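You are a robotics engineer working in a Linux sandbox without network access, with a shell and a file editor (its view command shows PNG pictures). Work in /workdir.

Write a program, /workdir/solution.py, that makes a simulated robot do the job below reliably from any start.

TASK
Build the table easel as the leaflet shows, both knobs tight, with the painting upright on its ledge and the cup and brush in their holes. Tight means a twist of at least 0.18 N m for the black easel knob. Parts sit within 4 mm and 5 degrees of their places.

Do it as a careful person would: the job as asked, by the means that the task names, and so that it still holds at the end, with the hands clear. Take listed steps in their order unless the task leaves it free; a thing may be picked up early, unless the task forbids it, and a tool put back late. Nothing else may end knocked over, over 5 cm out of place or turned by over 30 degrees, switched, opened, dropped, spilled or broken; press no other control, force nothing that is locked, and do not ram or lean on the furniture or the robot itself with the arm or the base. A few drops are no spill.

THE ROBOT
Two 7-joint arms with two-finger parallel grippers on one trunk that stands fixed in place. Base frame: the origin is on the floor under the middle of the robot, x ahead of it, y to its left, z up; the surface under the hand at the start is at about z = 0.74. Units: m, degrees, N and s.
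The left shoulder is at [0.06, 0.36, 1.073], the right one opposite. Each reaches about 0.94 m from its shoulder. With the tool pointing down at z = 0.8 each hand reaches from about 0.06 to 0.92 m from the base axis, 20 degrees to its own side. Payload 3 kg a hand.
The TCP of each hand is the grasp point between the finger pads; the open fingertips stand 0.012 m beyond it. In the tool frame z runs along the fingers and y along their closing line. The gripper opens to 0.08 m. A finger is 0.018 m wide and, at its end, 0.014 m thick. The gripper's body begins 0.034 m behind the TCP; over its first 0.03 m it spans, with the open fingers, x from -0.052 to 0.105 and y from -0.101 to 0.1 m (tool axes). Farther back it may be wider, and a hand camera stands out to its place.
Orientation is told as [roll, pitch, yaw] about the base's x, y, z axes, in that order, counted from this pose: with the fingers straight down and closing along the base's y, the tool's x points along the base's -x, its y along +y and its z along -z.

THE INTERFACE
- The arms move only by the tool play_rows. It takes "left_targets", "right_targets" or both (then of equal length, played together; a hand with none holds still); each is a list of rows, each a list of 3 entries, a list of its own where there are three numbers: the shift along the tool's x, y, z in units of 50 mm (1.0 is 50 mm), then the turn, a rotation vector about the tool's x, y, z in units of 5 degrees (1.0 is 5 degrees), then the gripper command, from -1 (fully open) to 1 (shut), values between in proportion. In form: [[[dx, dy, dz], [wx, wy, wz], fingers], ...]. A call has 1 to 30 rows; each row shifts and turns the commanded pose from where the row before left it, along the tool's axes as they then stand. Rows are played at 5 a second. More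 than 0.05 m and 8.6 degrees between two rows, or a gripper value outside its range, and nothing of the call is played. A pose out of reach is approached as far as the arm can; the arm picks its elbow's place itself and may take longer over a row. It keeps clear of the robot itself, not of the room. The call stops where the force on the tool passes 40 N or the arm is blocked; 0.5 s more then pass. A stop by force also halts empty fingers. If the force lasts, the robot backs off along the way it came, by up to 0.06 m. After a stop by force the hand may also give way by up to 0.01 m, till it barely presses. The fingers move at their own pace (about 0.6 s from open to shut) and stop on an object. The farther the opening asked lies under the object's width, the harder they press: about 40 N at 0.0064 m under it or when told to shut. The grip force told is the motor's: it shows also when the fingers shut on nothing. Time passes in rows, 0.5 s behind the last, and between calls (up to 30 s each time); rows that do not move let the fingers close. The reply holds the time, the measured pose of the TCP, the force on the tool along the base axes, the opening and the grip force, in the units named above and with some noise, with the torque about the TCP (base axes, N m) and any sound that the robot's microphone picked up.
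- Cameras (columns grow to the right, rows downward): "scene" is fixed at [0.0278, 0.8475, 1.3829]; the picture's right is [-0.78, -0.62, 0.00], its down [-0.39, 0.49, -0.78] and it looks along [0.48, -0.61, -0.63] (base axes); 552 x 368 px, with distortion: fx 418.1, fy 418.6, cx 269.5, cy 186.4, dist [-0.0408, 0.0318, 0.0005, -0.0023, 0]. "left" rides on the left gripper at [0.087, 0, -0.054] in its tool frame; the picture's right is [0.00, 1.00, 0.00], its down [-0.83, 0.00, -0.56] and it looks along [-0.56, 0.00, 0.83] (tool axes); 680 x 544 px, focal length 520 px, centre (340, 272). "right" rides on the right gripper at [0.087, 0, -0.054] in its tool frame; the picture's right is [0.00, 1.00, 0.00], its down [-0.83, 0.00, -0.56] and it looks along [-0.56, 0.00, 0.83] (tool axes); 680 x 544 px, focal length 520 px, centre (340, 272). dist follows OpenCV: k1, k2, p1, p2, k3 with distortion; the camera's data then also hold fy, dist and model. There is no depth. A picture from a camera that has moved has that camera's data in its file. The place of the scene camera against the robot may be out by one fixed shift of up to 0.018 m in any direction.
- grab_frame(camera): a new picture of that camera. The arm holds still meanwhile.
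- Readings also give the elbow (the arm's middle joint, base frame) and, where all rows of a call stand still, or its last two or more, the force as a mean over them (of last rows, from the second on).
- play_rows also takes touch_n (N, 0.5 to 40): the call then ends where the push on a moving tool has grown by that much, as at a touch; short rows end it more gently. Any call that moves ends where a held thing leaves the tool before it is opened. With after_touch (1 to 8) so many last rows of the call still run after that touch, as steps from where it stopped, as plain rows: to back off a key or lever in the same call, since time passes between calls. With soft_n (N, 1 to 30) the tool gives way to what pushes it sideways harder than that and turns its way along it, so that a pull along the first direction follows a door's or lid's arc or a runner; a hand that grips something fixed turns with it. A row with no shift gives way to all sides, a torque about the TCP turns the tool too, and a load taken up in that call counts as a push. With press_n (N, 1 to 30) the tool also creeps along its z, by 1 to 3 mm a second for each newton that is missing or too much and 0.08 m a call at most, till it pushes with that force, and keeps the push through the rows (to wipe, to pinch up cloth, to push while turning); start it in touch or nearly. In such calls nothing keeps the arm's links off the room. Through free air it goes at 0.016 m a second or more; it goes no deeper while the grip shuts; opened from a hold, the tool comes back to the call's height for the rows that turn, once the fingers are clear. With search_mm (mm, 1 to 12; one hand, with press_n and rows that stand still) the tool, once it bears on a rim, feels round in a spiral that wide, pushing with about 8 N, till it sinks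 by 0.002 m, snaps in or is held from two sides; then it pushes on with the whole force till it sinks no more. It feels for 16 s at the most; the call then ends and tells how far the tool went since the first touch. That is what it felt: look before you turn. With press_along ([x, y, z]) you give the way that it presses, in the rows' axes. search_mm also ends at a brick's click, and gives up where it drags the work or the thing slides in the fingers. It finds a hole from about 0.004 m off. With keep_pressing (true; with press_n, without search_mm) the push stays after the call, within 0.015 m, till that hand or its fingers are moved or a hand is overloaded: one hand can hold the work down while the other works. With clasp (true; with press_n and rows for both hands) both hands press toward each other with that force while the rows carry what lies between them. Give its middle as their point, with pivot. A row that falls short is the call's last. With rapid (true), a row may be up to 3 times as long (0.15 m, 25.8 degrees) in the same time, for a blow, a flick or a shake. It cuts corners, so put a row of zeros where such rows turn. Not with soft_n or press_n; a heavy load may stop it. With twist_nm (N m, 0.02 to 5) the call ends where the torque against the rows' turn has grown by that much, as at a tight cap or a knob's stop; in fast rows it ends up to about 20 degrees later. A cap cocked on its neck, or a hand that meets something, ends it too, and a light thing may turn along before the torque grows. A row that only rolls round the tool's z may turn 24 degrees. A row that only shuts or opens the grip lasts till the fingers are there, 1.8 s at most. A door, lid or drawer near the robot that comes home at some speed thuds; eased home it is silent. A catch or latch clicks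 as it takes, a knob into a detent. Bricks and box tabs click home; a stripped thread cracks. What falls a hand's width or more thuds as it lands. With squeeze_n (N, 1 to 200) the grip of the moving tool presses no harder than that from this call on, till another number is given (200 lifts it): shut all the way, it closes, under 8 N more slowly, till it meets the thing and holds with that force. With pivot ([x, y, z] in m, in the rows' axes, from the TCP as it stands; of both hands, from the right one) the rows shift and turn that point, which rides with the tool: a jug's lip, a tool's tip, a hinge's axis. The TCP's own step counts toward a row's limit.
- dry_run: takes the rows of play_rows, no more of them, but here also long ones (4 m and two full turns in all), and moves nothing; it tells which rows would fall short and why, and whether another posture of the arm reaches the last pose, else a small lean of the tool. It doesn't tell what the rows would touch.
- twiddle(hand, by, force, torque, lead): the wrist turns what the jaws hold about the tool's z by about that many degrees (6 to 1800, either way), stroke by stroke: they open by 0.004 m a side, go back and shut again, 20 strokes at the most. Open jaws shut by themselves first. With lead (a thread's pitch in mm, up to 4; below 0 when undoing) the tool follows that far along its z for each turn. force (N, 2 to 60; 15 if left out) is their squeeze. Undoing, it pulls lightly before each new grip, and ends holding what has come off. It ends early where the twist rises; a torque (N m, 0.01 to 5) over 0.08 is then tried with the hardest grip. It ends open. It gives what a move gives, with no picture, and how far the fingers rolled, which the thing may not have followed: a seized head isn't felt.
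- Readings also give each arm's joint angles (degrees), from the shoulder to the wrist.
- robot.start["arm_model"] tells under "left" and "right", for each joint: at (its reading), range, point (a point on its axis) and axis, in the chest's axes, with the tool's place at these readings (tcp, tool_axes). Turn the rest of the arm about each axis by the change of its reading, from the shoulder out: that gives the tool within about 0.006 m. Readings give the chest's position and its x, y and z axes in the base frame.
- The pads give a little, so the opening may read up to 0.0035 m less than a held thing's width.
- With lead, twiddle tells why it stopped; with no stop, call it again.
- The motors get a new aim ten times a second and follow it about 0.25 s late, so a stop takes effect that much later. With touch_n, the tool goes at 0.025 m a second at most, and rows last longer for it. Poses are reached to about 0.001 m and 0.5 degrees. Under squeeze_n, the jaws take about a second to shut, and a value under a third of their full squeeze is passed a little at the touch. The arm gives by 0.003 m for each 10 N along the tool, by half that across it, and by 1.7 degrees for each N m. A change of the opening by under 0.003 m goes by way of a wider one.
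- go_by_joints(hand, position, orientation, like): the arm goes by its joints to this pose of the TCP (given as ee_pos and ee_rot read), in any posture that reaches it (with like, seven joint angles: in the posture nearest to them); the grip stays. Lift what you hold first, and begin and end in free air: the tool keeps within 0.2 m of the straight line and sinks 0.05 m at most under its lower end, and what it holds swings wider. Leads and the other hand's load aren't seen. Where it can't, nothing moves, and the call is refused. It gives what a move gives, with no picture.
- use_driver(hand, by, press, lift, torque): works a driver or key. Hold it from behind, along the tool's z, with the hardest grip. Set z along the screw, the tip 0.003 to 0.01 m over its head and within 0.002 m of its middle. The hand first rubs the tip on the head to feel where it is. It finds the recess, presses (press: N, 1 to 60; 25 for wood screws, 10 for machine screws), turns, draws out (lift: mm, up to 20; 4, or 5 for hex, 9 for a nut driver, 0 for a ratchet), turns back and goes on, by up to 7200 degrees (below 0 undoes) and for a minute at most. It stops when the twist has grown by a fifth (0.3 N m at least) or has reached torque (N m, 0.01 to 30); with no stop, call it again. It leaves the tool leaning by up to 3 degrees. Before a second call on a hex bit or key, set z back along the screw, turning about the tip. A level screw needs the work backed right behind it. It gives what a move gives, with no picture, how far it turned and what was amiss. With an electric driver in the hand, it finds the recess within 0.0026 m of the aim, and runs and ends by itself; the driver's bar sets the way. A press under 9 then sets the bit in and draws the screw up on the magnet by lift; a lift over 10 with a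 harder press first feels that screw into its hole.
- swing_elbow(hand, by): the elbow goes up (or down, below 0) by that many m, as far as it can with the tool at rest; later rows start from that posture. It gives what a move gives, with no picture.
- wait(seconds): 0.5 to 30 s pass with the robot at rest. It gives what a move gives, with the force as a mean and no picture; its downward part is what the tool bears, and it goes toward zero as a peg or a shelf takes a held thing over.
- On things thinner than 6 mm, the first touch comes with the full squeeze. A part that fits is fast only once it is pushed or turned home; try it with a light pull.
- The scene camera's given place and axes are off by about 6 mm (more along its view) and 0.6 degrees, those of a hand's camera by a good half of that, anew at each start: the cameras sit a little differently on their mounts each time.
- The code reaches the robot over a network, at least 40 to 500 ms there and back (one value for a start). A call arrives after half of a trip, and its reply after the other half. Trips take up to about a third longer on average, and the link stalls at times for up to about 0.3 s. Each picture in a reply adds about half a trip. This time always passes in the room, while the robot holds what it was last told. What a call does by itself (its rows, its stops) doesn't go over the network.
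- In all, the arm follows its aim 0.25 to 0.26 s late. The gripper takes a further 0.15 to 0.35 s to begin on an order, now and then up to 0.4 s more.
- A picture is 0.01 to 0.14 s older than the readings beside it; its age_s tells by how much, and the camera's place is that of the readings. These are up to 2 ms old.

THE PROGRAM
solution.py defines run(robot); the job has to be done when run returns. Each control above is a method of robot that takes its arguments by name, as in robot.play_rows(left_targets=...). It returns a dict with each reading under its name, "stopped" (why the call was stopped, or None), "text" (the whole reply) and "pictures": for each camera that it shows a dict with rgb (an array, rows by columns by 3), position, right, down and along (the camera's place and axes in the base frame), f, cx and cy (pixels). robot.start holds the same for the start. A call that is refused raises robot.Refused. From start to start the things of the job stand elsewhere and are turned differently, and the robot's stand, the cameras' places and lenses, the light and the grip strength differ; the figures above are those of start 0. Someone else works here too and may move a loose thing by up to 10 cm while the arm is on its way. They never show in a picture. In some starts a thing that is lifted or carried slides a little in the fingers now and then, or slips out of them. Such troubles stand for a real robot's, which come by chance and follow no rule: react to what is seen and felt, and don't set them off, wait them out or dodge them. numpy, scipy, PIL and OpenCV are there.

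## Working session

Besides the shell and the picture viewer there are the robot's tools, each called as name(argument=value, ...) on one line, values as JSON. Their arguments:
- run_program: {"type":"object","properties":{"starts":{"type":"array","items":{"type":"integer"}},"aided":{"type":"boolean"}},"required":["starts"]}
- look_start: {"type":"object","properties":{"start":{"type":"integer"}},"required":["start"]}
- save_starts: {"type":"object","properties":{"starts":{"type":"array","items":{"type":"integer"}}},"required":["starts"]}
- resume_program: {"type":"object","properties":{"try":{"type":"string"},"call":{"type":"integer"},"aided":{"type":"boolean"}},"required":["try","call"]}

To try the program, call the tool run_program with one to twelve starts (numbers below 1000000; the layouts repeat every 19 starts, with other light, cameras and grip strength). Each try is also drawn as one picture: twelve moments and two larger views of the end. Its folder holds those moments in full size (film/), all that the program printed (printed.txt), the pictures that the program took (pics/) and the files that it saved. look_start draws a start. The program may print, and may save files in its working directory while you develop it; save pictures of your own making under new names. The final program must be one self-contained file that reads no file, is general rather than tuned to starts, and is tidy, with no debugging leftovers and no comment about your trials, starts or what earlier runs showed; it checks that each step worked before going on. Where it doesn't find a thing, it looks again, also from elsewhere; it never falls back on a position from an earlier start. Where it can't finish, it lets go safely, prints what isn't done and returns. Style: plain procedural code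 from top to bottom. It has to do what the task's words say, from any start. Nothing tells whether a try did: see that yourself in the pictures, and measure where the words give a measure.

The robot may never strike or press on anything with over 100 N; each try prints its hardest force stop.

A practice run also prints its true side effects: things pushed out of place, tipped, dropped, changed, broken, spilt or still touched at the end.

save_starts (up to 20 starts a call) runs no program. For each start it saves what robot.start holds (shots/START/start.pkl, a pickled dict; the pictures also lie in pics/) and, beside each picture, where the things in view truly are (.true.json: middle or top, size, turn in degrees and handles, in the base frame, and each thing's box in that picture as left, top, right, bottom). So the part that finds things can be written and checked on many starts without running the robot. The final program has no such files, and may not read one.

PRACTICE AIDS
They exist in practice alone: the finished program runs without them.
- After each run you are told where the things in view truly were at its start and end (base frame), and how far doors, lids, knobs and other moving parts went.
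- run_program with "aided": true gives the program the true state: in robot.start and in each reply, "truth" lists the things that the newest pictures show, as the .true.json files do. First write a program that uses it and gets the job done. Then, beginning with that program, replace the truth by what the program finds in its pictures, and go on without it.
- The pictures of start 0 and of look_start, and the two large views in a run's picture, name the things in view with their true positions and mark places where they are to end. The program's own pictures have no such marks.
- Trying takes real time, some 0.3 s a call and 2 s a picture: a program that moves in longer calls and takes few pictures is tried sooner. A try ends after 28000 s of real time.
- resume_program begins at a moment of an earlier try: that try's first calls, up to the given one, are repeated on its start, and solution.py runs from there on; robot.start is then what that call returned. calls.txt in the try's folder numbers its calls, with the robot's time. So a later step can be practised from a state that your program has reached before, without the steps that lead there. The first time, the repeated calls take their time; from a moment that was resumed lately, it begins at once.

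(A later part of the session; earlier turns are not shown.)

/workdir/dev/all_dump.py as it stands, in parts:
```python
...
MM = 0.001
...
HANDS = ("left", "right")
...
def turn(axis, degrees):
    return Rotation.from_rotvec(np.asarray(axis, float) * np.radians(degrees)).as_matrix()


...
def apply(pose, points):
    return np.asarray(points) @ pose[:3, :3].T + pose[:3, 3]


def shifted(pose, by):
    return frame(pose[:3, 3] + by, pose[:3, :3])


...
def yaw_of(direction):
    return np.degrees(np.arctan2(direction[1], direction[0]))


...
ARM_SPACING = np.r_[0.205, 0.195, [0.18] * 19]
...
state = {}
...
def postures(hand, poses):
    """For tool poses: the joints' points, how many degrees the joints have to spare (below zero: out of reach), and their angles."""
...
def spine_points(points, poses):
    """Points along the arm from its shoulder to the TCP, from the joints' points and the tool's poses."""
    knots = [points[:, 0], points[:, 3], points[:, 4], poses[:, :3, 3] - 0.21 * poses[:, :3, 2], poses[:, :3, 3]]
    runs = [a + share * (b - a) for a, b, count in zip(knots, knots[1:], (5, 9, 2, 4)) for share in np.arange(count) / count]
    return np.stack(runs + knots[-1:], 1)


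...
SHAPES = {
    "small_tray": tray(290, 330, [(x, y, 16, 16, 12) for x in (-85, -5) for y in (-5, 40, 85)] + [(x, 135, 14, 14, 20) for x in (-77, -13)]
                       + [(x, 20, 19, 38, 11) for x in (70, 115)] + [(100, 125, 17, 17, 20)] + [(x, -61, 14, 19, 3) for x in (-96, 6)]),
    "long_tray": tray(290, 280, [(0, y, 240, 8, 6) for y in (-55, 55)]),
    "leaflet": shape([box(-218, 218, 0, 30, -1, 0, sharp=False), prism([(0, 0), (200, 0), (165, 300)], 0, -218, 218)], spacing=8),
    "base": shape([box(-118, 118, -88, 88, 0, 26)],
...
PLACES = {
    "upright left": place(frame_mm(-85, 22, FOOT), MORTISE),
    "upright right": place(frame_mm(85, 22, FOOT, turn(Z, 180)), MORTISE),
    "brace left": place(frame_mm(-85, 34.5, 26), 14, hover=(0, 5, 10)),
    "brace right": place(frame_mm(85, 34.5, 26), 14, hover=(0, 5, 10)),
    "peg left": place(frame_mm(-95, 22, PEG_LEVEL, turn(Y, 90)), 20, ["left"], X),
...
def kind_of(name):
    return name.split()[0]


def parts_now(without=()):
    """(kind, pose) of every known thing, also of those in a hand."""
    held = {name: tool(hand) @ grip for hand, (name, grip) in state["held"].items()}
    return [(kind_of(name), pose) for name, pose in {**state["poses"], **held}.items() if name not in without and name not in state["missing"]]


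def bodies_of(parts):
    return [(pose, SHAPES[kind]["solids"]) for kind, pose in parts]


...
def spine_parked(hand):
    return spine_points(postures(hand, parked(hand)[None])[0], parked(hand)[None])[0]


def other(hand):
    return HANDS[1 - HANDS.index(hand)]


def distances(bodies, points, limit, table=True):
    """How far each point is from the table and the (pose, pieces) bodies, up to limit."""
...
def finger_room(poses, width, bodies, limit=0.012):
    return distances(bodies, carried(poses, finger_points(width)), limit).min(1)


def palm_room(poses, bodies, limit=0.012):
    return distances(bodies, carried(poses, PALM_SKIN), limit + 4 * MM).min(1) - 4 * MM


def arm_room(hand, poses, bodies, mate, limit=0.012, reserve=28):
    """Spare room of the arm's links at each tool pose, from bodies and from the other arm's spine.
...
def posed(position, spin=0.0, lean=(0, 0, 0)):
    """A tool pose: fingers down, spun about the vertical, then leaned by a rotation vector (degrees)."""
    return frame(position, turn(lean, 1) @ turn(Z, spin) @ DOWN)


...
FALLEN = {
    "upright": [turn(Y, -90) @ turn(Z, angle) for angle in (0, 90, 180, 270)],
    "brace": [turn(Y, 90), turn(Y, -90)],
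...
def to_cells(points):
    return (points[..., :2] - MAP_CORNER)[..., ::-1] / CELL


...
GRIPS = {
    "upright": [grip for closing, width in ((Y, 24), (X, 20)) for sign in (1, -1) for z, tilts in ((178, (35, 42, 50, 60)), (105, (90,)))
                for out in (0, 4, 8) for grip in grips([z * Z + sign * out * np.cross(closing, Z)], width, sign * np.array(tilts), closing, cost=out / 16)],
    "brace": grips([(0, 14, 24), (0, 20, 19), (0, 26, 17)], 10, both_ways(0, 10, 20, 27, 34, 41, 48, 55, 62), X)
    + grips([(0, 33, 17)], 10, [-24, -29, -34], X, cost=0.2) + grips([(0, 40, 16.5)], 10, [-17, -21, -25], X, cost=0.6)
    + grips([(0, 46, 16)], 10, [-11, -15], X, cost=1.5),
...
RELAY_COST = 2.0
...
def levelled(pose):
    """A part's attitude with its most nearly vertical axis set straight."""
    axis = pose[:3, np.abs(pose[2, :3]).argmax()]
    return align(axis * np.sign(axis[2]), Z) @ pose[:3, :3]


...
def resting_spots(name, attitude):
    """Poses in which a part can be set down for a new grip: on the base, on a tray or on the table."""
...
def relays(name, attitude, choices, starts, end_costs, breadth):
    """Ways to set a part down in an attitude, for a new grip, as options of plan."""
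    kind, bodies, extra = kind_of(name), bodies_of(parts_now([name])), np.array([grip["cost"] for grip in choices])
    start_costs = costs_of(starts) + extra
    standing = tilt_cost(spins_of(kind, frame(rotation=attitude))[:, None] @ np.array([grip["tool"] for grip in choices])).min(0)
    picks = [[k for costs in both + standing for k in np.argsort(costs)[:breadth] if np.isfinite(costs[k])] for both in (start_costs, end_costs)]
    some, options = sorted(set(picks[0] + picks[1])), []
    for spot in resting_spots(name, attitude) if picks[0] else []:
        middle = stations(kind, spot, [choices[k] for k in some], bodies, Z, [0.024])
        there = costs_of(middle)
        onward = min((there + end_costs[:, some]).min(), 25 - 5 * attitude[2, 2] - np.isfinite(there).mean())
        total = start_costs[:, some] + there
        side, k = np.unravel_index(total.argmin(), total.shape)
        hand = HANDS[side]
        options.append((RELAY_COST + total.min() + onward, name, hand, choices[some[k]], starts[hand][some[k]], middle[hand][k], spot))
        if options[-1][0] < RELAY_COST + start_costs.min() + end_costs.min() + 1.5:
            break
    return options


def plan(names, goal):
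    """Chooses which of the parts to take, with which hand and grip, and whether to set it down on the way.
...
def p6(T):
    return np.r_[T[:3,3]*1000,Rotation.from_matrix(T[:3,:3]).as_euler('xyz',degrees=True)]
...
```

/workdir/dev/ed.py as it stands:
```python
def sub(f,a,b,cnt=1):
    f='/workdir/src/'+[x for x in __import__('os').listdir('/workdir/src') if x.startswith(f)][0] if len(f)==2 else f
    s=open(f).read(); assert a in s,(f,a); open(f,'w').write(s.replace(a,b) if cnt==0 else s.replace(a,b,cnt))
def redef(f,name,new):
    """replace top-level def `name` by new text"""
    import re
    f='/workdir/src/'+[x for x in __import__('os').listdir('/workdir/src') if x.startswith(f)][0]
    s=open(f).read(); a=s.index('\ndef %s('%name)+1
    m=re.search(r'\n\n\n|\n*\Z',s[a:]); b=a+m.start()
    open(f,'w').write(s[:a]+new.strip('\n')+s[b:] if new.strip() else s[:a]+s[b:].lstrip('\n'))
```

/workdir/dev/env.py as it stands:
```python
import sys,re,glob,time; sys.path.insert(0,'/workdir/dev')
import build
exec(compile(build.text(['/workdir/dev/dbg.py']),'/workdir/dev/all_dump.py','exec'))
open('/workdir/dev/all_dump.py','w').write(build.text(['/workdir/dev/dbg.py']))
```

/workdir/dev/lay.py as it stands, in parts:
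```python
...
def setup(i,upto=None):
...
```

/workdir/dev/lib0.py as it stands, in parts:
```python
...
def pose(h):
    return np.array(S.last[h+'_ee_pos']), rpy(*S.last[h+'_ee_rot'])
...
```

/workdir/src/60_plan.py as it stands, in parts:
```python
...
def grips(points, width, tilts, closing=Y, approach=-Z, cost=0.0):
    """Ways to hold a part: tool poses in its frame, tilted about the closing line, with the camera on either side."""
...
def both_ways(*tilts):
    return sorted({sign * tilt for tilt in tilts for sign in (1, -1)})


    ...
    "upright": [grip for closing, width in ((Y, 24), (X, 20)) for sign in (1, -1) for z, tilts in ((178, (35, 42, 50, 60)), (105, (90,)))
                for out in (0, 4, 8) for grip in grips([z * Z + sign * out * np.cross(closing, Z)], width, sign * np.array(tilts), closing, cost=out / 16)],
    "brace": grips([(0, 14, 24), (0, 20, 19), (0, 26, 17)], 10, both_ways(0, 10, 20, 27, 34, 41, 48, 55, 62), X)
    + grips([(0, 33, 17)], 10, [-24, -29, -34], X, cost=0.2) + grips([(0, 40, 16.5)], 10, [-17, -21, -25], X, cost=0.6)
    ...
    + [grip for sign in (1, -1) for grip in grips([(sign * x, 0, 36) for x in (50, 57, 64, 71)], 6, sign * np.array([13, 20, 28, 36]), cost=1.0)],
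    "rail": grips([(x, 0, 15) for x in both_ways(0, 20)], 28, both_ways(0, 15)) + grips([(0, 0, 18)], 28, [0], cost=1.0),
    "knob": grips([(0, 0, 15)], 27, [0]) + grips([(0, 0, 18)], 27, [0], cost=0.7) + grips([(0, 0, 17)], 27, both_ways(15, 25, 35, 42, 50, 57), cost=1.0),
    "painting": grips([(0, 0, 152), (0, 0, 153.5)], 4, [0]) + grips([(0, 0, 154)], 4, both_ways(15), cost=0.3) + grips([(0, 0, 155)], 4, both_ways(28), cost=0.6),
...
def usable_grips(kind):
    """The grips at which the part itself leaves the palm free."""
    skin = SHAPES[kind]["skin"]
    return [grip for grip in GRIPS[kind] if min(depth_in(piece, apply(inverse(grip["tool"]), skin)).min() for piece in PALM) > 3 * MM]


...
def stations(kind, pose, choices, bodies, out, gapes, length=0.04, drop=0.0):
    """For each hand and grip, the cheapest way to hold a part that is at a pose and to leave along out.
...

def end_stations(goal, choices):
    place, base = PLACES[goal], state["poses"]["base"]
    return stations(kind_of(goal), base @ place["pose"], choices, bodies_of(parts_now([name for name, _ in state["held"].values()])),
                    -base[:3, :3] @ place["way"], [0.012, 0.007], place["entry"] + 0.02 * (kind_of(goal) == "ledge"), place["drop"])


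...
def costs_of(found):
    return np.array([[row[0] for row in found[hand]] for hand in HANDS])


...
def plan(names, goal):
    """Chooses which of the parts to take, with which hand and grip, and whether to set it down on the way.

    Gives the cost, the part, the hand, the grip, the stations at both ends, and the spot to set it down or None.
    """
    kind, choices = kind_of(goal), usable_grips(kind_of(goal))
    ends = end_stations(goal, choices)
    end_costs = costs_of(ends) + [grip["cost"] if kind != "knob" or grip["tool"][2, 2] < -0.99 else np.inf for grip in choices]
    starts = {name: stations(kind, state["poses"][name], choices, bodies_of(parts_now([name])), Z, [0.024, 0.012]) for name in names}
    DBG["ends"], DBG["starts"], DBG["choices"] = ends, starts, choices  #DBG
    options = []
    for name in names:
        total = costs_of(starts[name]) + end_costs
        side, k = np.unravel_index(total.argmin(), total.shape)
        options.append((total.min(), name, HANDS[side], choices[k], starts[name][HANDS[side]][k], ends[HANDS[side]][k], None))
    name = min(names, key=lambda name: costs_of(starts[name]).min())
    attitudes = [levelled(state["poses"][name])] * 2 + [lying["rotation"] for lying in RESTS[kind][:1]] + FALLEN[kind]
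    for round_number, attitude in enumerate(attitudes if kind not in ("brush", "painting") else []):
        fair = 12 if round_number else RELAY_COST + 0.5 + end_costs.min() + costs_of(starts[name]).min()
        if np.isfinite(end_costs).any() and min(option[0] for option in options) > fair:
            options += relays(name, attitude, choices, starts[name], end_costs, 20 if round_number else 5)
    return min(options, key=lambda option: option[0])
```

```bash
cd /workdir/dev; export OMP_NUM_THREADS=1 OPENBLAS_NUM_THREADS=1
python3 - <<'E'
from ed import *
sub('60','''both_ways(0, 15)) + grips([(0, 0, 18)], 28, [0], cost=1.0),''','''both_ways(0, 15)) + grips([(0, 0, 18)], 28, [0], cost=1.0)
    + [grip for sign in (1, -1) for grip in grips([(sign * x, 0, 15.5) for x in (15, 40, 62)], 28, sign * np.array([15, 30, 45]), cost=0.6)],''')
sub('60','''closing, cost=out / 16)],''','''closing, cost=out / 16)]
    + grips([(0, 0, 190)], 24, [0]) + grips([(0, 0, 190)], 20, [0], X),''')
sub('50','''    "upright": [turn(Y, -90) @''','''    "upright": [np.eye(3)] + [turn(Y, -90) @''')
sub('60','fair = 12 if round_number','fair = 8 if round_number')
redef('60','end_stations','''
def end_stations(goal, choices, base=None, parts=None):
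    """The stations at a part's place, as things stand or with the base at another pose among other parts."""
    if base is None:
        base, parts = state["poses"]["base"], parts_now([name for name, _ in state["held"].values()])
    place = PLACES[goal]
    return stations(kind_of(goal), base @ place["pose"], choices, bodies_of(parts), -base[:3, :3] @ place["way"], [0.012, 0.007],
                    place["entry"] + 0.02 * (kind_of(goal) == "ledge"), place["drop"])
''')
open('/workdir/src/60_plan.py','a').write('''


def awkwardness(base):
    """How awkward the steps close to the table, the braces and the pegs, would be with the base at a pose."""
    parts = parts_now(["base"]) + [("base", base)] + [("upright", base @ PLACES["upright " + side]["pose"]) for side in HANDS]
    total = 0.0
    for goal in list(PLACES)[2:6]:
        choices = usable_grips(kind_of(goal))
        cost = (costs_of(end_stations(goal, choices, base, parts)) + [grip["cost"] for grip in choices]).min()
        total += np.clip(cost - 2.5, 0, 10)
        print("%.1f" % cost, end=" ") if DBG.get("verbose") else 0  #DBG
    return total


def pushes():
    """Clear straight pushes through the base's middle with both fingers on one edge, as (hand, tool pose at the edge, shift)."""
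    base, bodies = state["poses"]["base"], bodies_of(parts_now(["base"]))
    skin, inland = apply(base, SHAPES["base"]["skin"]), cv2.erode(state["top"], np.ones((9, 9), np.uint8))
    near = np.minimum(distances(bodies, skin, 0.01, False) - MM, 0.007)
    for (side, half), skew in itertools.product(zip((0, 90, 180, 270), (0.118, 0.088) * 2), (0, 10, -10, 19, -19)):
        way, length = base[:3, :3] @ turn(Z, side + skew) @ X, 0.0
        while length < 0.084:
            ahead = skin + (length + 0.005) * way
            cells = np.round(to_cells(apply(shifted(base, length * way), SHAPES["base"]["corners"] * 0.8))).astype(int)
            if (distances(bodies, ahead, 0.01, False) < near).any() or not inland[cells[:, 1], cells[:, 0]].all():
                break
            length += 0.005
        edge = base[:3, 3] - way * (half + 0.009) / np.cos(np.radians(skew)) + 0.022 * Z
        for reach in {min(length, 0.045), length} if length > 0.014 else ():
            options = []
            for hand, spin in itertools.product(HANDS, (0, 180)):
                start = posed(edge, yaw_of(base[:3, 0]) + side + spin)
                poses = np.array([shifted(start, way * along + Z * rise) for along in (-0.008, reach / 2, reach) for rise in (0, 0.06)])
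                room = np.min([finger_room(poses, 0.08, bodies) + 4 * MM, palm_room(poses, bodies), arm_room(hand, poses, bodies, spine_parked(other(hand)))])
                options.append((room, hand, start))
            room, hand, start = max(options, key=lambda option: option[0])
            if room > 6 * MM:
                yield hand, start, reach * way
''')
E
cat > t_q.py <<'E'
from lay import *
DBG['verbose']=1
for i in map(int,sys.argv[1:]):
    P=setup(i); t=time.time(); print('start',i,end=' '); a=awkwardness(P['base']); print('= %.1f'%a)
    if a>1.5:
        for hand,start,shift in pushes():
            print('   ',hand,(shift*1000).round()[:2],end=' '); print('= %.1f'%awkwardness(shifted(P['base'],shift)))
    print('   %.0f s'%(time.time()-t))
E
(python3 t_q.py 0 1 2 3 4 5 6 7 8 9 > o1.txt 2>&1 &  python3 t_q.py 10 11 12 13 14 15 16 17 18 > o2.txt 2>&1; wait); cat o1.txt o2.txt | cut -c1-220
```

```text
start 0 3.4 4.3 1.1 1.5 = 2.7
    left [  0. -20.] 3.3 inf 1.1 inf = 20.8
    left [  4. -20.] 4.5 inf 1.1 inf = 22.0
    left [ -3. -20.] 2.6 inf 1.1 inf = 20.1
    left [ -8. -24.] 2.5 inf 1.1 inf = 20.0
    right [45.  1.] inf inf 1.1 2.5 = 20.0
    right [75.  1.] inf inf 1.5 inf = 30.0
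    right [44.  8.] inf inf 1.1 1.5 = 20.0
    right [79. 15.] inf inf 1.5 inf = 30.0
    right [44. -7.] inf inf 1.1 inf = 30.0
    right [42. 15.] inf inf 1.1 1.5 = 20.0
    right [66. 24.] inf inf 1.5 1.5 = 20.0
    right [ 43. -14.] inf inf 1.1 inf = 30.0
    left [-0. 20.] 3.5 5.1 1.1 1.1 = 3.5
    left [-4. 20.] 3.1 3.0 1.1 1.1 = 1.1
    left [ 3. 20.] 4.5 5.1 1.1 1.2 = 4.6
    left [-8. 24.] 3.1 1.4 1.1 1.1 = 0.6
    left [ 8. 24.] 6.6 6.4 1.1 1.1 = 8.0
    left [-45.  -1.] 1.6 1.4 1.1 1.1 = 0.0
    left [-60.  -1.] 1.4 1.4 1.1 1.1 = 0.0
    left [-44.  -8.] 1.5 inf 1.1 1.1 = 10.0
    left [-59. -11.] 1.3 inf 1.1 1.1 = 10.0
    left [-44.   7.] 1.7 1.0 1.1 1.1 = 0.0
    left [-59.  10.] 1.4 1.0 1.1 1.1 = 0.0
    left [-42. -15.] 1.4 inf 1.1 1.1 = 10.0
    left [-56. -20.] 1.2 inf 1.1 1.1 = 10.0
    left [-43.  14.] 1.8 1.0 1.1 1.1 = 0.0
    left [-57.  19.] 1.4 1.0 1.1 1.1 = 0.0
   25 s
start 1 1.2 1.2 1.1 1.1 = 0.0
   1 s
start 2 3.3 1.0 2.6 1.1 = 0.9
   1 s
start 3 inf inf 1.1 2.0 = 20.0
    left [ -1. -20.] inf inf 1.1 inf = 30.0
    left [ -5. -19.] inf inf 1.1 inf = 30.0
    right [20.  2.] inf inf 1.1 1.5 = 20.0
    right [19.  5.] inf inf 1.1 1.5 = 20.0
    right [20. -1.] inf inf 1.1 1.5 = 20.0
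    right [18.  8.] inf inf 1.1 1.5 = 20.0
    right [19. -5.] inf inf 1.1 2.1 = 20.0
    right [-3. 35.] inf inf 1.1 1.1 = 20.0
    left [-9. 34.] inf inf 1.1 1.1 = 20.0
    right [ 3. 35.] inf inf 1.1 1.1 = 20.0
    right [ 8. 34.] inf inf 1.1 1.1 = 20.0
    left [-35.  -3.] 2.5 inf 1.1 1.5 = 10.0
    left [-34.  -9.] 3.0 inf 1.1 1.5 = 10.5
    left [-36. -17.] 2.3 inf 1.1 1.5 = 10.0
   13 s
start 4 1.3 2.0 1.1 1.1 = 0.0
   1 s
start 5 1.4 1.7 1.1 1.1 = 0.0
   1 s
start 6 1.0 1.7 1.1 1.1 = 0.0
   1 s
start 7 inf inf 1.1 2.1 = 20.0
    right [45.  4.] inf inf 1.7 inf = 30.0
    right [50.  5.] inf inf 1.6 inf = 30.0
    right [43. 12.] inf inf 1.7 inf = 30.0
    right [48. 13.] inf inf 1.6 inf = 30.0
    right [45. -3.] inf inf 1.7 inf = 30.0
    right [55. -4.] inf inf 1.7 inf = 30.0
    right [41. 19.] inf inf 1.7 inf = 30.0
    right [45. 21.] inf inf 1.6 inf = 30.0
    right [ 44. -10.] inf inf 1.6 inf = 30.0
    right [ 49. -12.] inf inf 1.6 inf = 30.0
    left [-45.  -4.] 1.5 2.9 1.1 1.5 = 0.4
    left [-85.  -8.] 1.0 1.5 1.1 1.1 = 0.0
    left [-39. -11.] 2.2 inf 1.1 1.5 = 10.0
    left [-45.   3.] 1.5 2.3 1.1 1.4 = 0.0
    left [-85.   7.] 1.0 1.0 1.1 1.1 = 0.0
    left [-23. -10.] 6.1 inf 1.1 3.2 = 14.4
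    left [-44.  10.] 1.6 2.1 1.1 1.2 = 0.0
    left [-83.  20.] 1.0 1.0 1.1 1.1 = 0.0
   17 s
start 8 3.2 1.2 2.3 1.1 = 0.7
   1 s
start 9 inf 3.4 1.1 1.1 = 10.9
    left [-14. -32.] 2.9 inf 1.1 1.5 = 10.4
    right [45. -3.] inf inf 1.6 1.5 = 20.0
    right [60. -4.] inf inf 1.5 1.5 = 20.0
    right [45.  5.] inf inf 1.6 1.5 = 20.0
    right [60.  6.] inf inf 1.5 1.5 = 20.0
    right [ 44. -11.] inf inf 1.6 1.5 = 20.0
    right [ 63. -16.] inf inf 1.5 3.0 = 20.5
    right [43. 12.] inf inf 1.6 1.1 = 20.0
    right [58. 16.] inf inf 1.5 1.1 = 20.0
    right [ 41. -18.] inf inf 1.6 3.0 = 20.5
    right [ 64. -27.] inf inf 1.5 inf = 30.0
    left [ 1. 15.] inf 2.4 1.1 1.1 = 10.0
    left [-2. 15.] inf 2.2 1.1 1.1 = 10.0
    left [ 4. 15.] inf 2.8 1.1 1.1 = 10.3
    left [-4. 14.] inf 2.1 1.1 1.1 = 10.0
    right [ 6. 14.] inf 3.3 1.1 1.1 = 10.8
    left [-45.   3.] 1.2 1.1 1.1 1.1 = 0.0
    left [-80.   6.] 1.0 1.0 1.1 1.1 = 0.0
    left [-45.  -5.] 1.2 1.6 1.1 1.1 = 0.0
    left [-80.  -8.] 1.0 1.0 1.1 1.1 = 0.0
    left [-44.  11.] 1.3 1.2 1.1 1.1 = 0.0
    left [-63.  16.] 1.2 1.0 1.1 1.1 = 0.0
    left [-43. -12.] 1.2 inf 1.1 1.1 = 10.0
    left [-82. -22.] 1.0 1.0 1.1 1.1 = 0.0
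    left [-37.  16.] 1.5 1.4 1.1 1.1 = 0.0
   23 s
start 10 1.0 1.0 1.1 1.1 = 0.0
   1 s
start 11 1.0 1.0 1.1 1.1 = 0.0
   1 s
start 12 1.8 inf 1.1 1.1 = 10.0
    left [ -2. -15.] 1.6 inf 1.1 1.6 = 10.0
    left [ -6. -19.] 1.5 inf 1.1 1.5 = 10.0
    left [ -9. -18.] 1.5 inf 1.1 1.1 = 10.0
    right [45. -5.] 2.8 3.4 1.1 2.3 = 1.3
    right [ 84. -10.] inf inf 1.1 inf = 30.0
    right [45.  2.] 3.0 2.8 1.1 1.6 = 0.8
    right [85.  5.] inf inf 1.1 1.8 = 20.0
    right [ 43. -13.] 2.7 3.9 1.1 inf = 11.5
    right [ 81. -25.] inf inf 1.1 inf = 30.0
    right [44.  9.] 3.0 2.1 1.1 1.6 = 0.5
    right [83. 18.] inf inf 1.1 1.5 = 20.0
    right [ 41. -20.] 2.5 6.2 1.1 inf = 13.7
    right [ 2. 20.] 2.1 1.0 1.1 1.1 = 0.0
    right [-1. 20.] 2.0 1.0 1.1 1.1 = 0.0
    right [ 7. 24.] 2.3 1.0 1.1 1.2 = 0.0
    right [11. 23.] 2.3 1.0 1.1 1.1 = 0.0
    left [-30.   4.] 1.4 inf 1.1 1.1 = 10.0
    left [-30.  -2.] 1.3 inf 1.1 1.1 = 10.0
    left [-29.   9.] 1.4 1.9 1.1 1.1 = 0.0
    left [-34.  -7.] 1.3 4.9 1.1 1.1 = 2.4
    right [-32.  15.] 1.4 1.0 1.1 1.2 = 0.0
   19 s
start 13 3.8 1.4 inf 1.1 = 11.3
    left [-45.   6.] 2.1 1.4 1.5 1.1 = 0.0
    left [-64.   8.] 1.4 1.4 1.1 1.1 = 0.0
    left [-45.  -2.] 2.2 1.4 1.5 1.1 = 0.0
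    left [-65.  -3.] 1.8 1.4 1.1 1.1 = 0.0
    left [-43.  13.] 2.1 1.4 1.5 1.1 = 0.0
    left [-62.  19.] 1.4 1.4 1.1 1.1 = 0.0
    left [-44.  -9.] 2.2 1.4 1.5 1.1 = 0.0
    left [-78. -16.] 2.1 1.4 1.1 1.1 = 0.0
    left [-40.  20.] 2.0 1.4 1.5 1.1 = 0.0
    left [-58.  29.] 1.4 1.4 1.1 1.1 = 0.0
    left [ -6. -45.] inf 1.4 inf 1.1 = 20.0
    left [ -6. -50.] inf 1.5 inf 1.1 = 20.0
    left [  2. -45.] inf 1.4 inf 1.1 = 20.0
    left [  2. -50.] inf 1.5 inf 1.1 = 20.0
    left [-13. -43.] 3.4 1.4 3.1 1.1 = 1.5
    left [-16. -53.] 4.3 1.8 2.9 1.1 = 2.2
    left [  9. -44.] inf 1.4 inf 1.1 = 20.0
    left [ 11. -54.] inf 1.5 inf 1.1 = 20.0
    left [-20. -40.] 2.9 1.4 2.2 1.1 = 0.4
    left [-26. -54.] 3.4 1.4 1.9 1.1 = 0.9
    right [45. -6.] inf 1.4 inf 1.4 = 20.0
    right [64. -8.] inf 1.4 inf 1.5 = 20.0
    right [45.  2.] inf 1.4 inf 1.5 = 20.0
    right [65.  3.] inf 1.4 inf 1.5 = 20.0
    right [ 43. -13.] inf 1.4 inf 1.2 = 20.0
    right [ 62. -19.] inf 1.4 inf 1.3 = 20.0
    right [44.  9.] 6.7 1.4 inf 1.5 = 14.2
    right [64. 13.] inf 1.4 inf 1.6 = 20.0
    right [ 40. -20.] inf 1.5 inf 1.1 = 20.0
    right [ 63. -31.] inf 2.4 inf 1.1 = 20.0
    left [ 5. 40.] 1.1 1.4 inf 1.5 = 10.0
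    left [-2. 40.] 1.0 1.4 3.3 1.5 = 0.8
    left [12. 38.] 1.3 1.4 inf 1.5 = 10.0
    left [-8. 39.] 1.0 1.4 2.4 1.5 = 0.0
    right [20. 40.] 2.0 1.4 inf 1.6 = 10.0
   34 s
start 14 1.2 1.2 1.1 1.6 = 0.0
   1 s
start 15 inf inf 1.3 1.1 = 20.0
    right [34. -9.] inf inf 1.2 2.1 = 20.0
    right [35. -2.] inf inf 1.3 1.5 = 20.0
    right [ 23. -10.] inf inf 1.2 1.5 = 20.0
    right [35.  3.] inf inf 1.3 1.5 = 20.0
    right [ 17. -11.] inf inf 1.2 1.5 = 20.0
    left [-44.  11.] 4.8 1.8 1.1 1.1 = 2.3
    left [-49.  12.] 3.6 1.6 1.1 1.1 = 1.1
    left [-45.   3.] inf 1.5 1.1 1.1 = 10.0
    left [-85.   6.] 3.0 1.0 1.1 1.1 = 0.5
    left [-27.  12.] inf 2.6 1.1 1.1 = 10.1
    left [-45.  -4.] inf 1.4 1.1 1.1 = 10.0
    left [-85.  -7.] 2.8 1.0 1.1 1.1 = 0.3
    left [-17.  11.] inf 3.8 1.1 1.1 = 11.3
   13 s
start 16 2.0 1.0 1.1 1.1 = 0.0
   1 s
start 17 1.3 1.0 1.1 1.1 = 0.0
   1 s
start 18 2.2 1.4 2.4 1.5 = 0.0
   1 s
```

```bash
cd /workdir/dev; export OMP_NUM_THREADS=1 OPENBLAS_NUM_THREADS=1
python3 - <<'E'
from ed import *
sub('60','+ 0.022 * Z','+ 0.026 * Z')
sub('60','''                least, best = cost, push''','''                least, best = cost - 0.2, push''')
E
cat > t_q.py <<'E'
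from lay import *
P=setup(17,'upright right'); del P['upright 2']
name='upright 1'; ch=usable_grips('upright'); print(len(ch),len(GRIPS['upright']))
sp=resting_spots(name,np.eye(3)); print(len(sp),[p6(s)[:3] for s in sp[::12]])
ends=end_stations('upright right',ch); ec=costs_of(ends)
st=stations('upright',P[name],ch,bodies_of(parts_now([name])),Z,[0.024,0.012]); sc=costs_of(st)
for k,g in enumerate(ch):
    if np.isfinite(sc[:,k]).any(): print(p6(g['tool']),sc[:,k],ec[:,k])
print(sorted([o[0] for o in relays(name,np.eye(3),ch,st,ec,20)])[:5])
E
python3 t_q.py; python3 t_plan.py 3 3 | head -8
```

```text
114 124
60 [array([420.,  30., 740.]), array([360.,  70., 740.]), array([500.,  30., 740.]), array([540.  ,  90.  , 766.01]), array([420.  , -50.  , 746.76])]
[  0.   0. 105. 180.  90.   0.] [1.62  inf] [inf inf]
[  4.   0. 105. 180.  90.   0.] [0.99  inf] [inf inf]
[  8.   0. 105. 180.  90.   0.] [0.88  inf] [inf inf]
[]
start 3 [546. 237. -84.]
  push left [-38.93   9.18  -0.  ] 10.0 15 s
  brace rig  FAIL ends {'left': inf, 'right': inf}[{'left': (0.0), 'right': (0.0)}]
  slat high  | 6.7 r 2@[71  0 36] w6 pick 2.9/t13 put 0.1/t13 | 0.7 r 2@[15  0 33] w6 pick 0.0/t0 put 0.7/t0
  rail plac  FAIL ends {'left': (0.0), 'right': (0.1)}[{'left': inf, 'right': inf}]
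  65 s
start 3 [546. 237. -84.]
  push left [-38.93   9.18  -0.  ] 10.0 15 s
```

```bash
cd /workdir/dev; export OMP_NUM_THREADS=1 OPENBLAS_NUM_THREADS=1
cat > t_q.py <<'E'
from lay import *
for i in (17,2,16):
  P=setup(i,'upright right'); del P['upright 2' if i!=2 else 'upright 1']
  name=[n for n in P if n.startswith('upright') and n not in PLACES][0]; ch=usable_grips('upright')
  sp=resting_spots(name,levelled(P[name])); print(len(sp))
  ends=end_stations('upright right',ch); ec=costs_of(ends); tilted=np.array([abs(g['tool'][2,3]-0.178)<1e-4 for g in ch])
  for s in sp[:: 1 if i==17 else 100]:
    sc=costs_of(stations('upright',s,ch,bodies_of(parts_now([name])),Z,[0.024]))
    print(apply(s,SHAPES['upright']['middle']).round(2),round(yaw_of(s[:3,2])),sc[:,~tilted].min(1),sc[:,tilted].min(1),(sc+ec).min(1),end=' | ')
  print()
E
python3 t_q.py | sed 's/ | /\n/g' | awk '!/inf inf\] \[inf inf\] \[inf inf/' | head -70
```

```text
62
[0.56 0.11 0.78] -2 [inf  0.] [0.36  inf] [inf inf]
[0.56 0.11 0.78] 28 [inf  0.] [0.36  inf] [inf inf]
[0.56 0.11 0.78] 58 [inf  0.] [0.36  inf] [inf inf]
[0.56 0.11 0.78] 88 [inf  0.] [inf inf] [inf inf]
[0.56 0.11 0.78] 118 [inf  0.] [inf inf] [inf inf]
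[0.56 0.11 0.78] 148 [inf  0.] [inf inf] [inf inf]
[0.56 0.11 0.78] 178 [inf  0.] [inf inf] [inf inf]
[0.56 0.11 0.78] -152 [inf  0.] [0.63  inf] [inf inf]
[0.56 0.11 0.78] -122 [inf  0.] [0.36  inf] [inf inf]
[0.56 0.11 0.78] -92 [inf  0.] [0.46 2.08] [ inf 6.39]
[0.56 0.11 0.78] -62 [inf  0.] [0.36 0.36] [inf inf]
[0.56 0.11 0.78] -32 [inf  0.] [0.36 0.36] [ inf 1.65]
[0.48 0.09 0.78] -2 [inf inf] [0.36 0.36] [ inf 1.87]
[0.48 0.09 0.78] 148 [inf  0.] [inf inf] [inf inf]
[0.48 0.09 0.78] 178 [inf inf] [ inf 0.74] [ inf 6.45]
[0.48 0.09 0.78] -32 [inf  0.] [0.36 0.36] [ inf 3.96]
[0.36 0.11 0.75] -92 [inf inf] [0.36  inf] [inf inf]
[0.6  0.17 0.78] -2 [inf  0.] [0.36  inf] [inf inf]
[0.6  0.17 0.78] 28 [inf  0.] [0.36  inf] [inf inf]
[0.6  0.17 0.78] 118 [inf  0.] [inf inf] [inf inf]
[0.6  0.17 0.78] 148 [inf  0.] [inf inf] [inf inf]
[0.6  0.17 0.78] 178 [inf  0.] [inf inf] [inf inf]
[0.6  0.17 0.78] -152 [inf  0.] [inf inf] [inf inf]
[0.6  0.17 0.78] -62 [inf  0.] [0.36 0.36] [ inf 1.69]
[0.6  0.17 0.78] -32 [inf  0.] [0.36  inf] [inf inf]
[0.72 0.15 0.75] -92 [inf inf] [1.06  inf] [inf inf]
[0.62 0.27 0.75] -2 [inf inf] [1.85  inf] [inf inf]
[0.74 0.07 0.75] 118 [inf inf] [3.2 inf] [inf inf]
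[0.52 0.17 0.78] 28 [inf inf] [0.36  inf] [inf inf]
[0.52 0.17 0.78] 58 [inf inf] [0.36  inf] [inf inf]
[0.52 0.17 0.78] 88 [inf inf] [0.36  inf] [inf inf]
[0.52 0.17 0.78] 118 [ inf 2.21] [inf inf] [inf inf]
[0.52 0.17 0.78] -152 [inf inf] [2.32 2.36] [inf inf]
[0.52 0.17 0.78] -122 [inf inf] [0.36  inf] [inf inf]
[0.52 0.17 0.78] -92 [inf inf] [0.36 5.44] [inf inf]
[0.52 0.17 0.78] -62 [inf inf] [0.36 0.36] [ inf 3.85]
[0.68 0.33 0.75] 88 [inf inf] [1.25  inf] [inf inf]
[0.68 0.33 0.75] -92 [inf inf] [2.9 inf] [inf inf]
[0.76 0.49 0.75] 28 [0.13  inf] [inf inf] [inf inf]
[0.76 0.49 0.75] 58 [ 0. inf] [inf inf] [inf inf]
[0.76 0.49 0.75] 88 [ 0. inf] [0.48  inf] [inf inf]
[0.76 0.49 0.75] 118 [ 0. inf] [0.36  inf] [inf inf]
[0.76 0.49 0.75] 148 [ 0. inf] [3.39  inf] [inf inf]
[0.76 0.49 0.75] -152 [0.02  inf] [inf inf] [inf inf]
[0.76 0.49 0.75] -122 [ 0. inf] [inf inf] [inf inf]
[0.76 0.49 0.75] -92 [ 0. inf] [inf inf] [inf inf]
[0.76 0.49 0.75] -62 [ 0. inf] [inf inf] [inf inf]
[0.76 0.49 0.75] -32 [ 0. inf] [inf inf] [inf inf]

60
[0.48 0.09 0.78] 0 [inf  0.] [0.36 0.36] [inf inf]

60
[0.58 0.15 0.78] 13 [inf  0.] [0.36  inf] [inf inf]
```

```bash
cd /workdir/dev; export OMP_NUM_THREADS=1 OPENBLAS_NUM_THREADS=1
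cat > t_q.py <<'E'
from lay import *
P=setup(17,'upright right')
print(state['arm']['left']['range'].T)
bodies=bodies_of(parts_now())
for pos in ((0.56,0.11,0.78),(0.56,0.11,0.93),(0.48,0.09,0.78),(0.7,0.1,0.78)):
  for h in HANDS:
    T=posed(np.array(pos),0)[None]
    pts,spare,ang=postures(h,T); sp=spine_points(pts,T)
    print(pos,h,spare,ang[0],distances(bodies,sp[:,5:17],0.2)[0]*1000,(np.linalg.norm(sp[:, 5:, None] - spine_parked(other(h)), axis=-1) - ARM_SPACING).min()); print(pts[0].round(2).tolist())
print(p6(P['upright left']))
E
python3 t_q.py
```

```text
[[-164.  -99. -164.    6. -164.  -33. -209.]
 [ 164.   99.  164.  174.  164.  179.  119.]]
(0.56, 0.11, 0.78) left [25.34] [ 17.53  31.59   8.2  123.67 -10.04  25.34  33.59] [200.   200.   200.   200.   197.48 162.79 128.09  93.39  58.69  43.96  87.23 127.74] 0.4583908774519182
[[0.06, 0.36, 1.07], [0.06, 0.36, 1.07], [0.22, 0.31, 1.34], [0.28, 0.28, 1.3], [0.49, 0.16, 0.99], [0.49, 0.16, 0.99], [0.56, 0.11, 0.88]]
(0.56, 0.11, 0.78) right [40.76] [ 33.64  47.8   10.87  92.62 -12.36  40.76  50.44] [200.   200.   200.   200.   200.   200.   200.   200.   174.33 150.02 132.18 127.74] 0.33780247618194725
[[0.06, -0.36, 1.07], [0.06, -0.36, 1.07], [0.26, -0.23, 1.29], [0.29, -0.19, 1.23], [0.5, 0.04, 0.99], [0.5, 0.04, 0.99], [0.56, 0.11, 0.88]]
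(0.56, 0.11, 0.93) left [42.82] [ 14.48  12.98  12.28 124.55  -4.03  42.82  29.39] [200.   200.   200.   200.   200.   200.   200.   200.   199.07 174.   175.5  177.  ] 0.4597759591989605
[[0.06, 0.36, 1.07], [0.06, 0.36, 1.07], [0.13, 0.34, 1.38], [0.2, 0.31, 1.36], [0.48, 0.15, 1.14], [0.48, 0.15, 1.14], [0.56, 0.11, 1.03]]
(0.56, 0.11, 0.93) right [54.53] [30.91 33.23 14.63 93.5  -9.78 54.53 48.96] [200.   200.   200.   200.   200.   200.   200.   200.   191.39 174.   175.5  177.  ] 0.3410667697131642
[[0.06, -0.36, 1.07], [0.06, -0.36, 1.07], [0.21, -0.27, 1.34], [0.26, -0.22, 1.29], [0.5, 0.04, 1.14], [0.5, 0.04, 1.14], [0.56, 0.11, 1.03]]
(0.48, 0.09, 0.78) left [19.48] [ 20.37  25.74  10.4  135.64 -13.59  19.48  42.57] [200.   200.   200.   200.   200.   173.   135.75  98.5   64.6   58.21  73.38 102.35] 0.4158509683587519
[[0.06, 0.36, 1.07], [0.06, 0.36, 1.07], [0.19, 0.31, 1.36], [0.25, 0.27, 1.32], [0.42, 0.15, 0.99], [0.42, 0.15, 0.99], [0.48, 0.09, 0.88]]
(0.48, 0.09, 0.78) right [32.21] [ 33.25  38.67  13.49 110.89 -15.86  32.21  57.4 ] [200.   200.   200.   200.   200.   200.   200.   200.   200.   172.61 134.94 102.35] 0.3012374416338641
[[0.06, -0.36, 1.07], [0.06, -0.36, 1.07], [0.23, -0.25, 1.32], [0.27, -0.2, 1.27], [0.43, 0.02, 0.99], [0.43, 0.02, 0.99], [0.48, 0.09, 0.88]]
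(0.7, 0.1, 0.78) left [40.96] [17.3  48.01  5.56 91.33 -6.31 40.96 25.77] [200.   200.   200.   181.47 155.23 128.98 102.73 100.05 132.66 166.41 200.   188.82] 0.48855706556586753
[[0.06, 0.36, 1.07], [0.06, 0.36, 1.07], [0.28, 0.29, 1.28], [0.33, 0.27, 1.22], [0.62, 0.14, 0.99], [0.62, 0.14, 0.99], [0.7, 0.1, 0.88]]
(0.7, 0.1, 0.78) right [15.62] [32.8  70.    5.72 49.62 -6.17 60.61 37.82] [200.   200.   200.   200.   200.   200.   192.73 167.45 150.82 145.81 163.21 188.82] 0.3869940355002144
[[0.06, -0.36, 1.07], [0.06, -0.36, 1.07], [0.31, -0.2, 1.18], [0.33, -0.18, 1.1], [0.63, 0.05, 0.99], [0.63, 0.05, 0.99], [0.7, 0.1, 0.88]]
[457.93 194.65 746.     0.    -0.   -18.39]
```

```bash
cd /workdir/dev; export OMP_NUM_THREADS=1 OPENBLAS_NUM_THREADS=1
python3 - <<'E'
from ed import *
sub('60','''        onward = min((there + end_costs[:, some]).min(), 25 - 5 * attitude[2, 2] - np.isfinite(there).mean())
''','''        onward = min((there + end_costs[:, some]).min(), (there.min(0) + end_costs[:, some].min(0)).min() + 3 * RELAY_COST,
                     25 - 5 * attitude[2, 2] - np.isfinite(there).mean())
''')
E
cat > t_q.py <<'E'
from lay import *
import copy
def tl(P): return np.degrees(np.arccos(np.clip(-P[2,2],-1,1)))
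PUSH={0:(-43,14),3:(-39,9),7:(-44,10),9:(-37,16),12:(11,22),13:(-8,39),15:(-85,-7)}
for i in map(int,sys.argv[1:]):
  for order in (1,-1):
    P=setup(i); P['base']=shifted(P['base'],np.r_[PUSH.get(i,(0,0)),0]*MM); out='%d yaw %4.0f %s:'%(i,yaw_of(P['base'][:3,0]),'LR'[::order])
    for goal in list(PLACES)[:2][::order]:
        k=kind_of(goal)
        for leg in range(3):
            names=[n for n in P if kind_of(n)==k and n not in PLACES]
            c,name,hand,grip,s,e,spot=plan(names,goal)
            if not np.isfinite(c): out+=' FAIL'; name=names[0]; break
            out+=' [%s %.1f/t%.0f %.1f/t%.0f]'%(hand[0],s[0],tl(s[1]),e[0],tl(e[1]))
            if spot is None: break
            P[name]=spot; out+='STAND'*int(k=='upright' and spot[2,2]>0.9)
        del P[name]; P[goal]=P['base']@PLACES[goal]['pose']; out+=' ||'
    print(out)
E
(python3 t_q.py 0 1 2 3 4 5 6 7 8 9 > o1.txt 2>&1 &  python3 t_q.py 10 11 12 13 14 15 16 17 18 > o2.txt 2>&1; wait); cat o1.txt o2.txt | cut -c1-220
```

```text
0 yaw  -89 LR: [l 3.0/t30 1.4/t60] || [l 1.0/t40 1.0/t50] ||
0 yaw  -89 RL: [l 0.7/t30 1.5/t60] || [l 0.4/t0 0.7/t0] [r 0.9/t48 0.7/t42] ||
1 yaw    1 LR: [l 1.3/t30 1.4/t60] || [l 0.0/t1 0.0/t0] [r 1.1/t48 0.7/t42] ||
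1 yaw    1 RL: [l 0.2/t1 0.1/t0] [r 1.7/t48 0.7/t42] || [l 0.0/t2 0.4/t0] [l 1.0/t48 0.7/t42] ||
2 yaw   -5 LR: [l 0.8/t30 1.4/t60] || [l 2.2/t0 1.0/t0] [r 2.5/t40 1.4/t50] ||
2 yaw   -5 RL: [l 0.8/t30 0.4/t30] [r 1.6/t40 1.4/t50] || [l 2.2/t0 0.0/t0] [l 0.6/t40 1.0/t50] ||
3 yaw  -84 LR: [l 2.6/t30 1.4/t60] || [l 0.7/t1 0.7/t0] [l 0.9/t48 0.7/t42] ||
3 yaw  -84 RL: [l 1.0/t40 1.1/t50] || [l 0.7/t1 0.5/t0] [r 1.2/t48 0.7/t42] ||
4 yaw  -92 LR: [l 1.1/t30 1.4/t60] || [l 0.4/t30 0.4/t30] [l 0.9/t48 0.7/t42] ||
4 yaw  -92 RL: [l 0.7/t30 1.5/t60] || [l 0.5/t30 0.4/t30] [r 0.8/t40 1.3/t50] ||
5 yaw   25 LR: [l 0.8/t30 1.4/t60] || [l 0.6/t0 0.1/t0] [l 1.2/t55 1.6/t35] ||
5 yaw   25 RL: [l 0.8/t0 0.2/t0] [r 1.2/t55 0.9/t35] || [l 0.6/t0 0.2/t0] [l 0.9/t48 0.7/t42] ||
6 yaw  -87 LR: [l 1.4/t30 1.4/t60] || [l 1.9/t0 0.0/t0] [l 0.6/t40 1.5/t50] ||
6 yaw  -87 RL: [l 1.9/t40 1.5/t50] || [l 1.9/t0 1.0/t0] [l 0.6/t40 1.0/t50] ||
7 yaw  -84 LR: [l 0.6/t0 0.0/t0] [l 0.4/t30 1.4/t60] || [l 0.5/t0 0.0/t0] [l 0.6/t40 1.0/t50] ||
7 yaw  -84 RL: [l 0.6/t0 0.0/t0] [l 0.9/t48 0.7/t42] || [l 0.5/t0 0.0/t0] [r 1.0/t48 0.7/t42] ||
8 yaw    5 LR: [l 1.0/t40 1.0/t50] || [l 0.4/t30 0.4/t30] [l 1.2/t55 2.9/t35] ||
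8 yaw    5 RL: [l 0.6/t30 0.4/t30] [r 0.9/t48 0.7/t42] || [l 0.6/t40 1.0/t50] ||
9 yaw  -94 LR: [l 1.8/t30 1.4/t60] || [l 0.8/t0 0.0/t0] [l 0.9/t40 1.0/t50] ||
9 yaw  -94 RL: [l 1.0/t40 1.0/t50] || [l 0.7/t0 0.2/t0] [r 1.5/t55 0.5/t35] ||
10 yaw  -85 LR: [l 0.8/t30 1.4/t60] || [l 1.5/t0 0.6/t0] [l 1.2/t55 1.1/t35] ||
10 yaw  -85 RL: [l 0.8/t30 0.4/t30] [r 0.5/t30 1.4/t60] || [l 1.5/t0 0.2/t0] [r 1.1/t48 0.9/t42] ||
11 yaw  -90 LR: [l 1.3/t30 1.4/t60] || [l 1.7/t0 0.0/t0] [l 0.6/t40 1.5/t50] ||
11 yaw  -90 RL: [l 1.8/t40 1.5/t50] || [l 1.7/t0 0.4/t0] [r 0.6/t40 1.3/t50] ||
12 yaw  -97 LR: [l 1.7/t30 1.4/t60] || [l 0.6/t40 1.0/t50] ||
12 yaw  -97 RL: [l 1.0/t40 1.0/t50] || [l 4.2/t40 1.0/t50] ||
13 yaw  173 LR: [l 0.4/t2 0.2/t0] [r 0.6/t40 1.1/t50] || [l 0.0/t1 0.2/t0] [l 0.9/t48 0.7/t42] ||
13 yaw  173 RL: [l 0.8/t30 1.4/t60] || [l 0.0/t2 0.0/t0] [r 0.6/t40 1.0/t50] ||
14 yaw    2 LR: [l 0.8/t30 1.4/t60] || [l 0.0/t0 0.5/t0] [l 1.8/t48 3.0/t42] ||
14 yaw    2 RL: [l 0.4/t0 0.0/t0] [r 0.9/t48 0.7/t42] || [l 0.0/t0 0.1/t0] [l 0.6/t40 1.0/t50] ||
15 yaw -104 LR: [l 1.3/t30 1.4/t60] || [l 0.8/t40 1.0/t50] ||
15 yaw -104 RL: [l 1.0/t40 1.0/t50] || [l 0.1/t0 0.3/t0] [r 1.2/t55 1.0/t35] ||
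16 yaw    2 LR: [l 0.8/t29 1.4/t60] || [l 1.2/t1 0.5/t0] [l 2.6/t55 2.8/t35] ||
16 yaw    2 RL: [l 1.3/t1 0.5/t0] [r 0.9/t48 0.7/t42] || [l 1.2/t1 0.6/t0] [r 1.5/t55 1.0/t35] ||
17 yaw  -18 LR: [l 0.7/t30 1.4/t60] || [l 0.9/t0 2.7/t0] [l 0.4/t30 0.4/t30] [r 2.9/t40 1.0/t50] ||
17 yaw  -18 RL: [l 1.0/t1 0.1/t0] [r 1.0/t40 1.0/t50] || [l 0.9/t0 0.7/t0] [l 0.9/t48 0.7/t42] ||
18 yaw  162 LR: [l 0.3/t1 0.0/t0] [r 0.4/t30 1.7/t60] || [l 2.3/t40 1.0/t50] ||
18 yaw  162 RL: [l 0.7/t30 1.5/t60] || [l 0.2/t1 0.3/t0] [r 2.0/t40 1.7/t50] ||
```

```bash
cd /workdir/dev; export OMP_NUM_THREADS=1 OPENBLAS_NUM_THREADS=1
cat > t_q.py <<'E'
from lay import *
DBG['verbose']=1
P=setup(3); print({n:p6(p)[:2] for n,p in P.items() if 'knob' in n}); del P['knob 0'],P['knob 1']; B=P['base']
for hand,start,shift in pushes():
    if shift[0]<-0.01:
        print('   ',hand,(shift*1000).round()[:2],end=' '); print('= %.1f'%awkwardness(shifted(B,shift)),end=' ')
        b=shifted(B,shift); bodies=bodies_of([('base',b)]+[(kind_of(g),b@PLACES[g]['pose']) for g in list(PLACES)[:10]]+[(k,p) for k,p in parts_now() if k in('long_tray','leaflet')])
        print('rail',costs_of(stations('rail',P['rail'],usable_grips('rail'),bodies,Z,[0.024,0.012])).min(1))
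E
python3 t_q.py
```

```text
{'knob 0': array([389.19, 213.21]), 'knob 1': array([409.87, 122.53])}
    left [-45.  -4.] 1.6 5.2 1.1 1.1 = 2.7 rail [inf inf]
    left [-85.  -8.] 1.0 1.0 1.1 1.1 = 0.0 rail [inf inf]
    left [-43. -12.] 1.5 5.5 1.1 1.2 = 3.0 rail [inf inf]
    left [-82. -23.] 1.0 inf 1.1 1.1 = 10.0 rail [inf inf]
    left [-45.   3.] 1.6 5.0 1.1 1.1 = 2.5 rail [inf inf]
    left [-85.   6.] 1.0 1.0 1.1 1.1 = 0.0 rail [inf inf]
    left [-41. -19.] 1.6 inf 1.1 1.5 = 10.0 rail [3.8 inf]
    left [-50. -23.] 1.2 inf 1.1 1.1 = 10.0 rail [2.94  inf]
    left [-44.  10.] 1.6 5.2 1.1 1.1 = 2.7 rail [inf inf]
    left [-83.  20.] 1.0 1.0 1.1 1.1 = 0.0 rail [inf inf]
```

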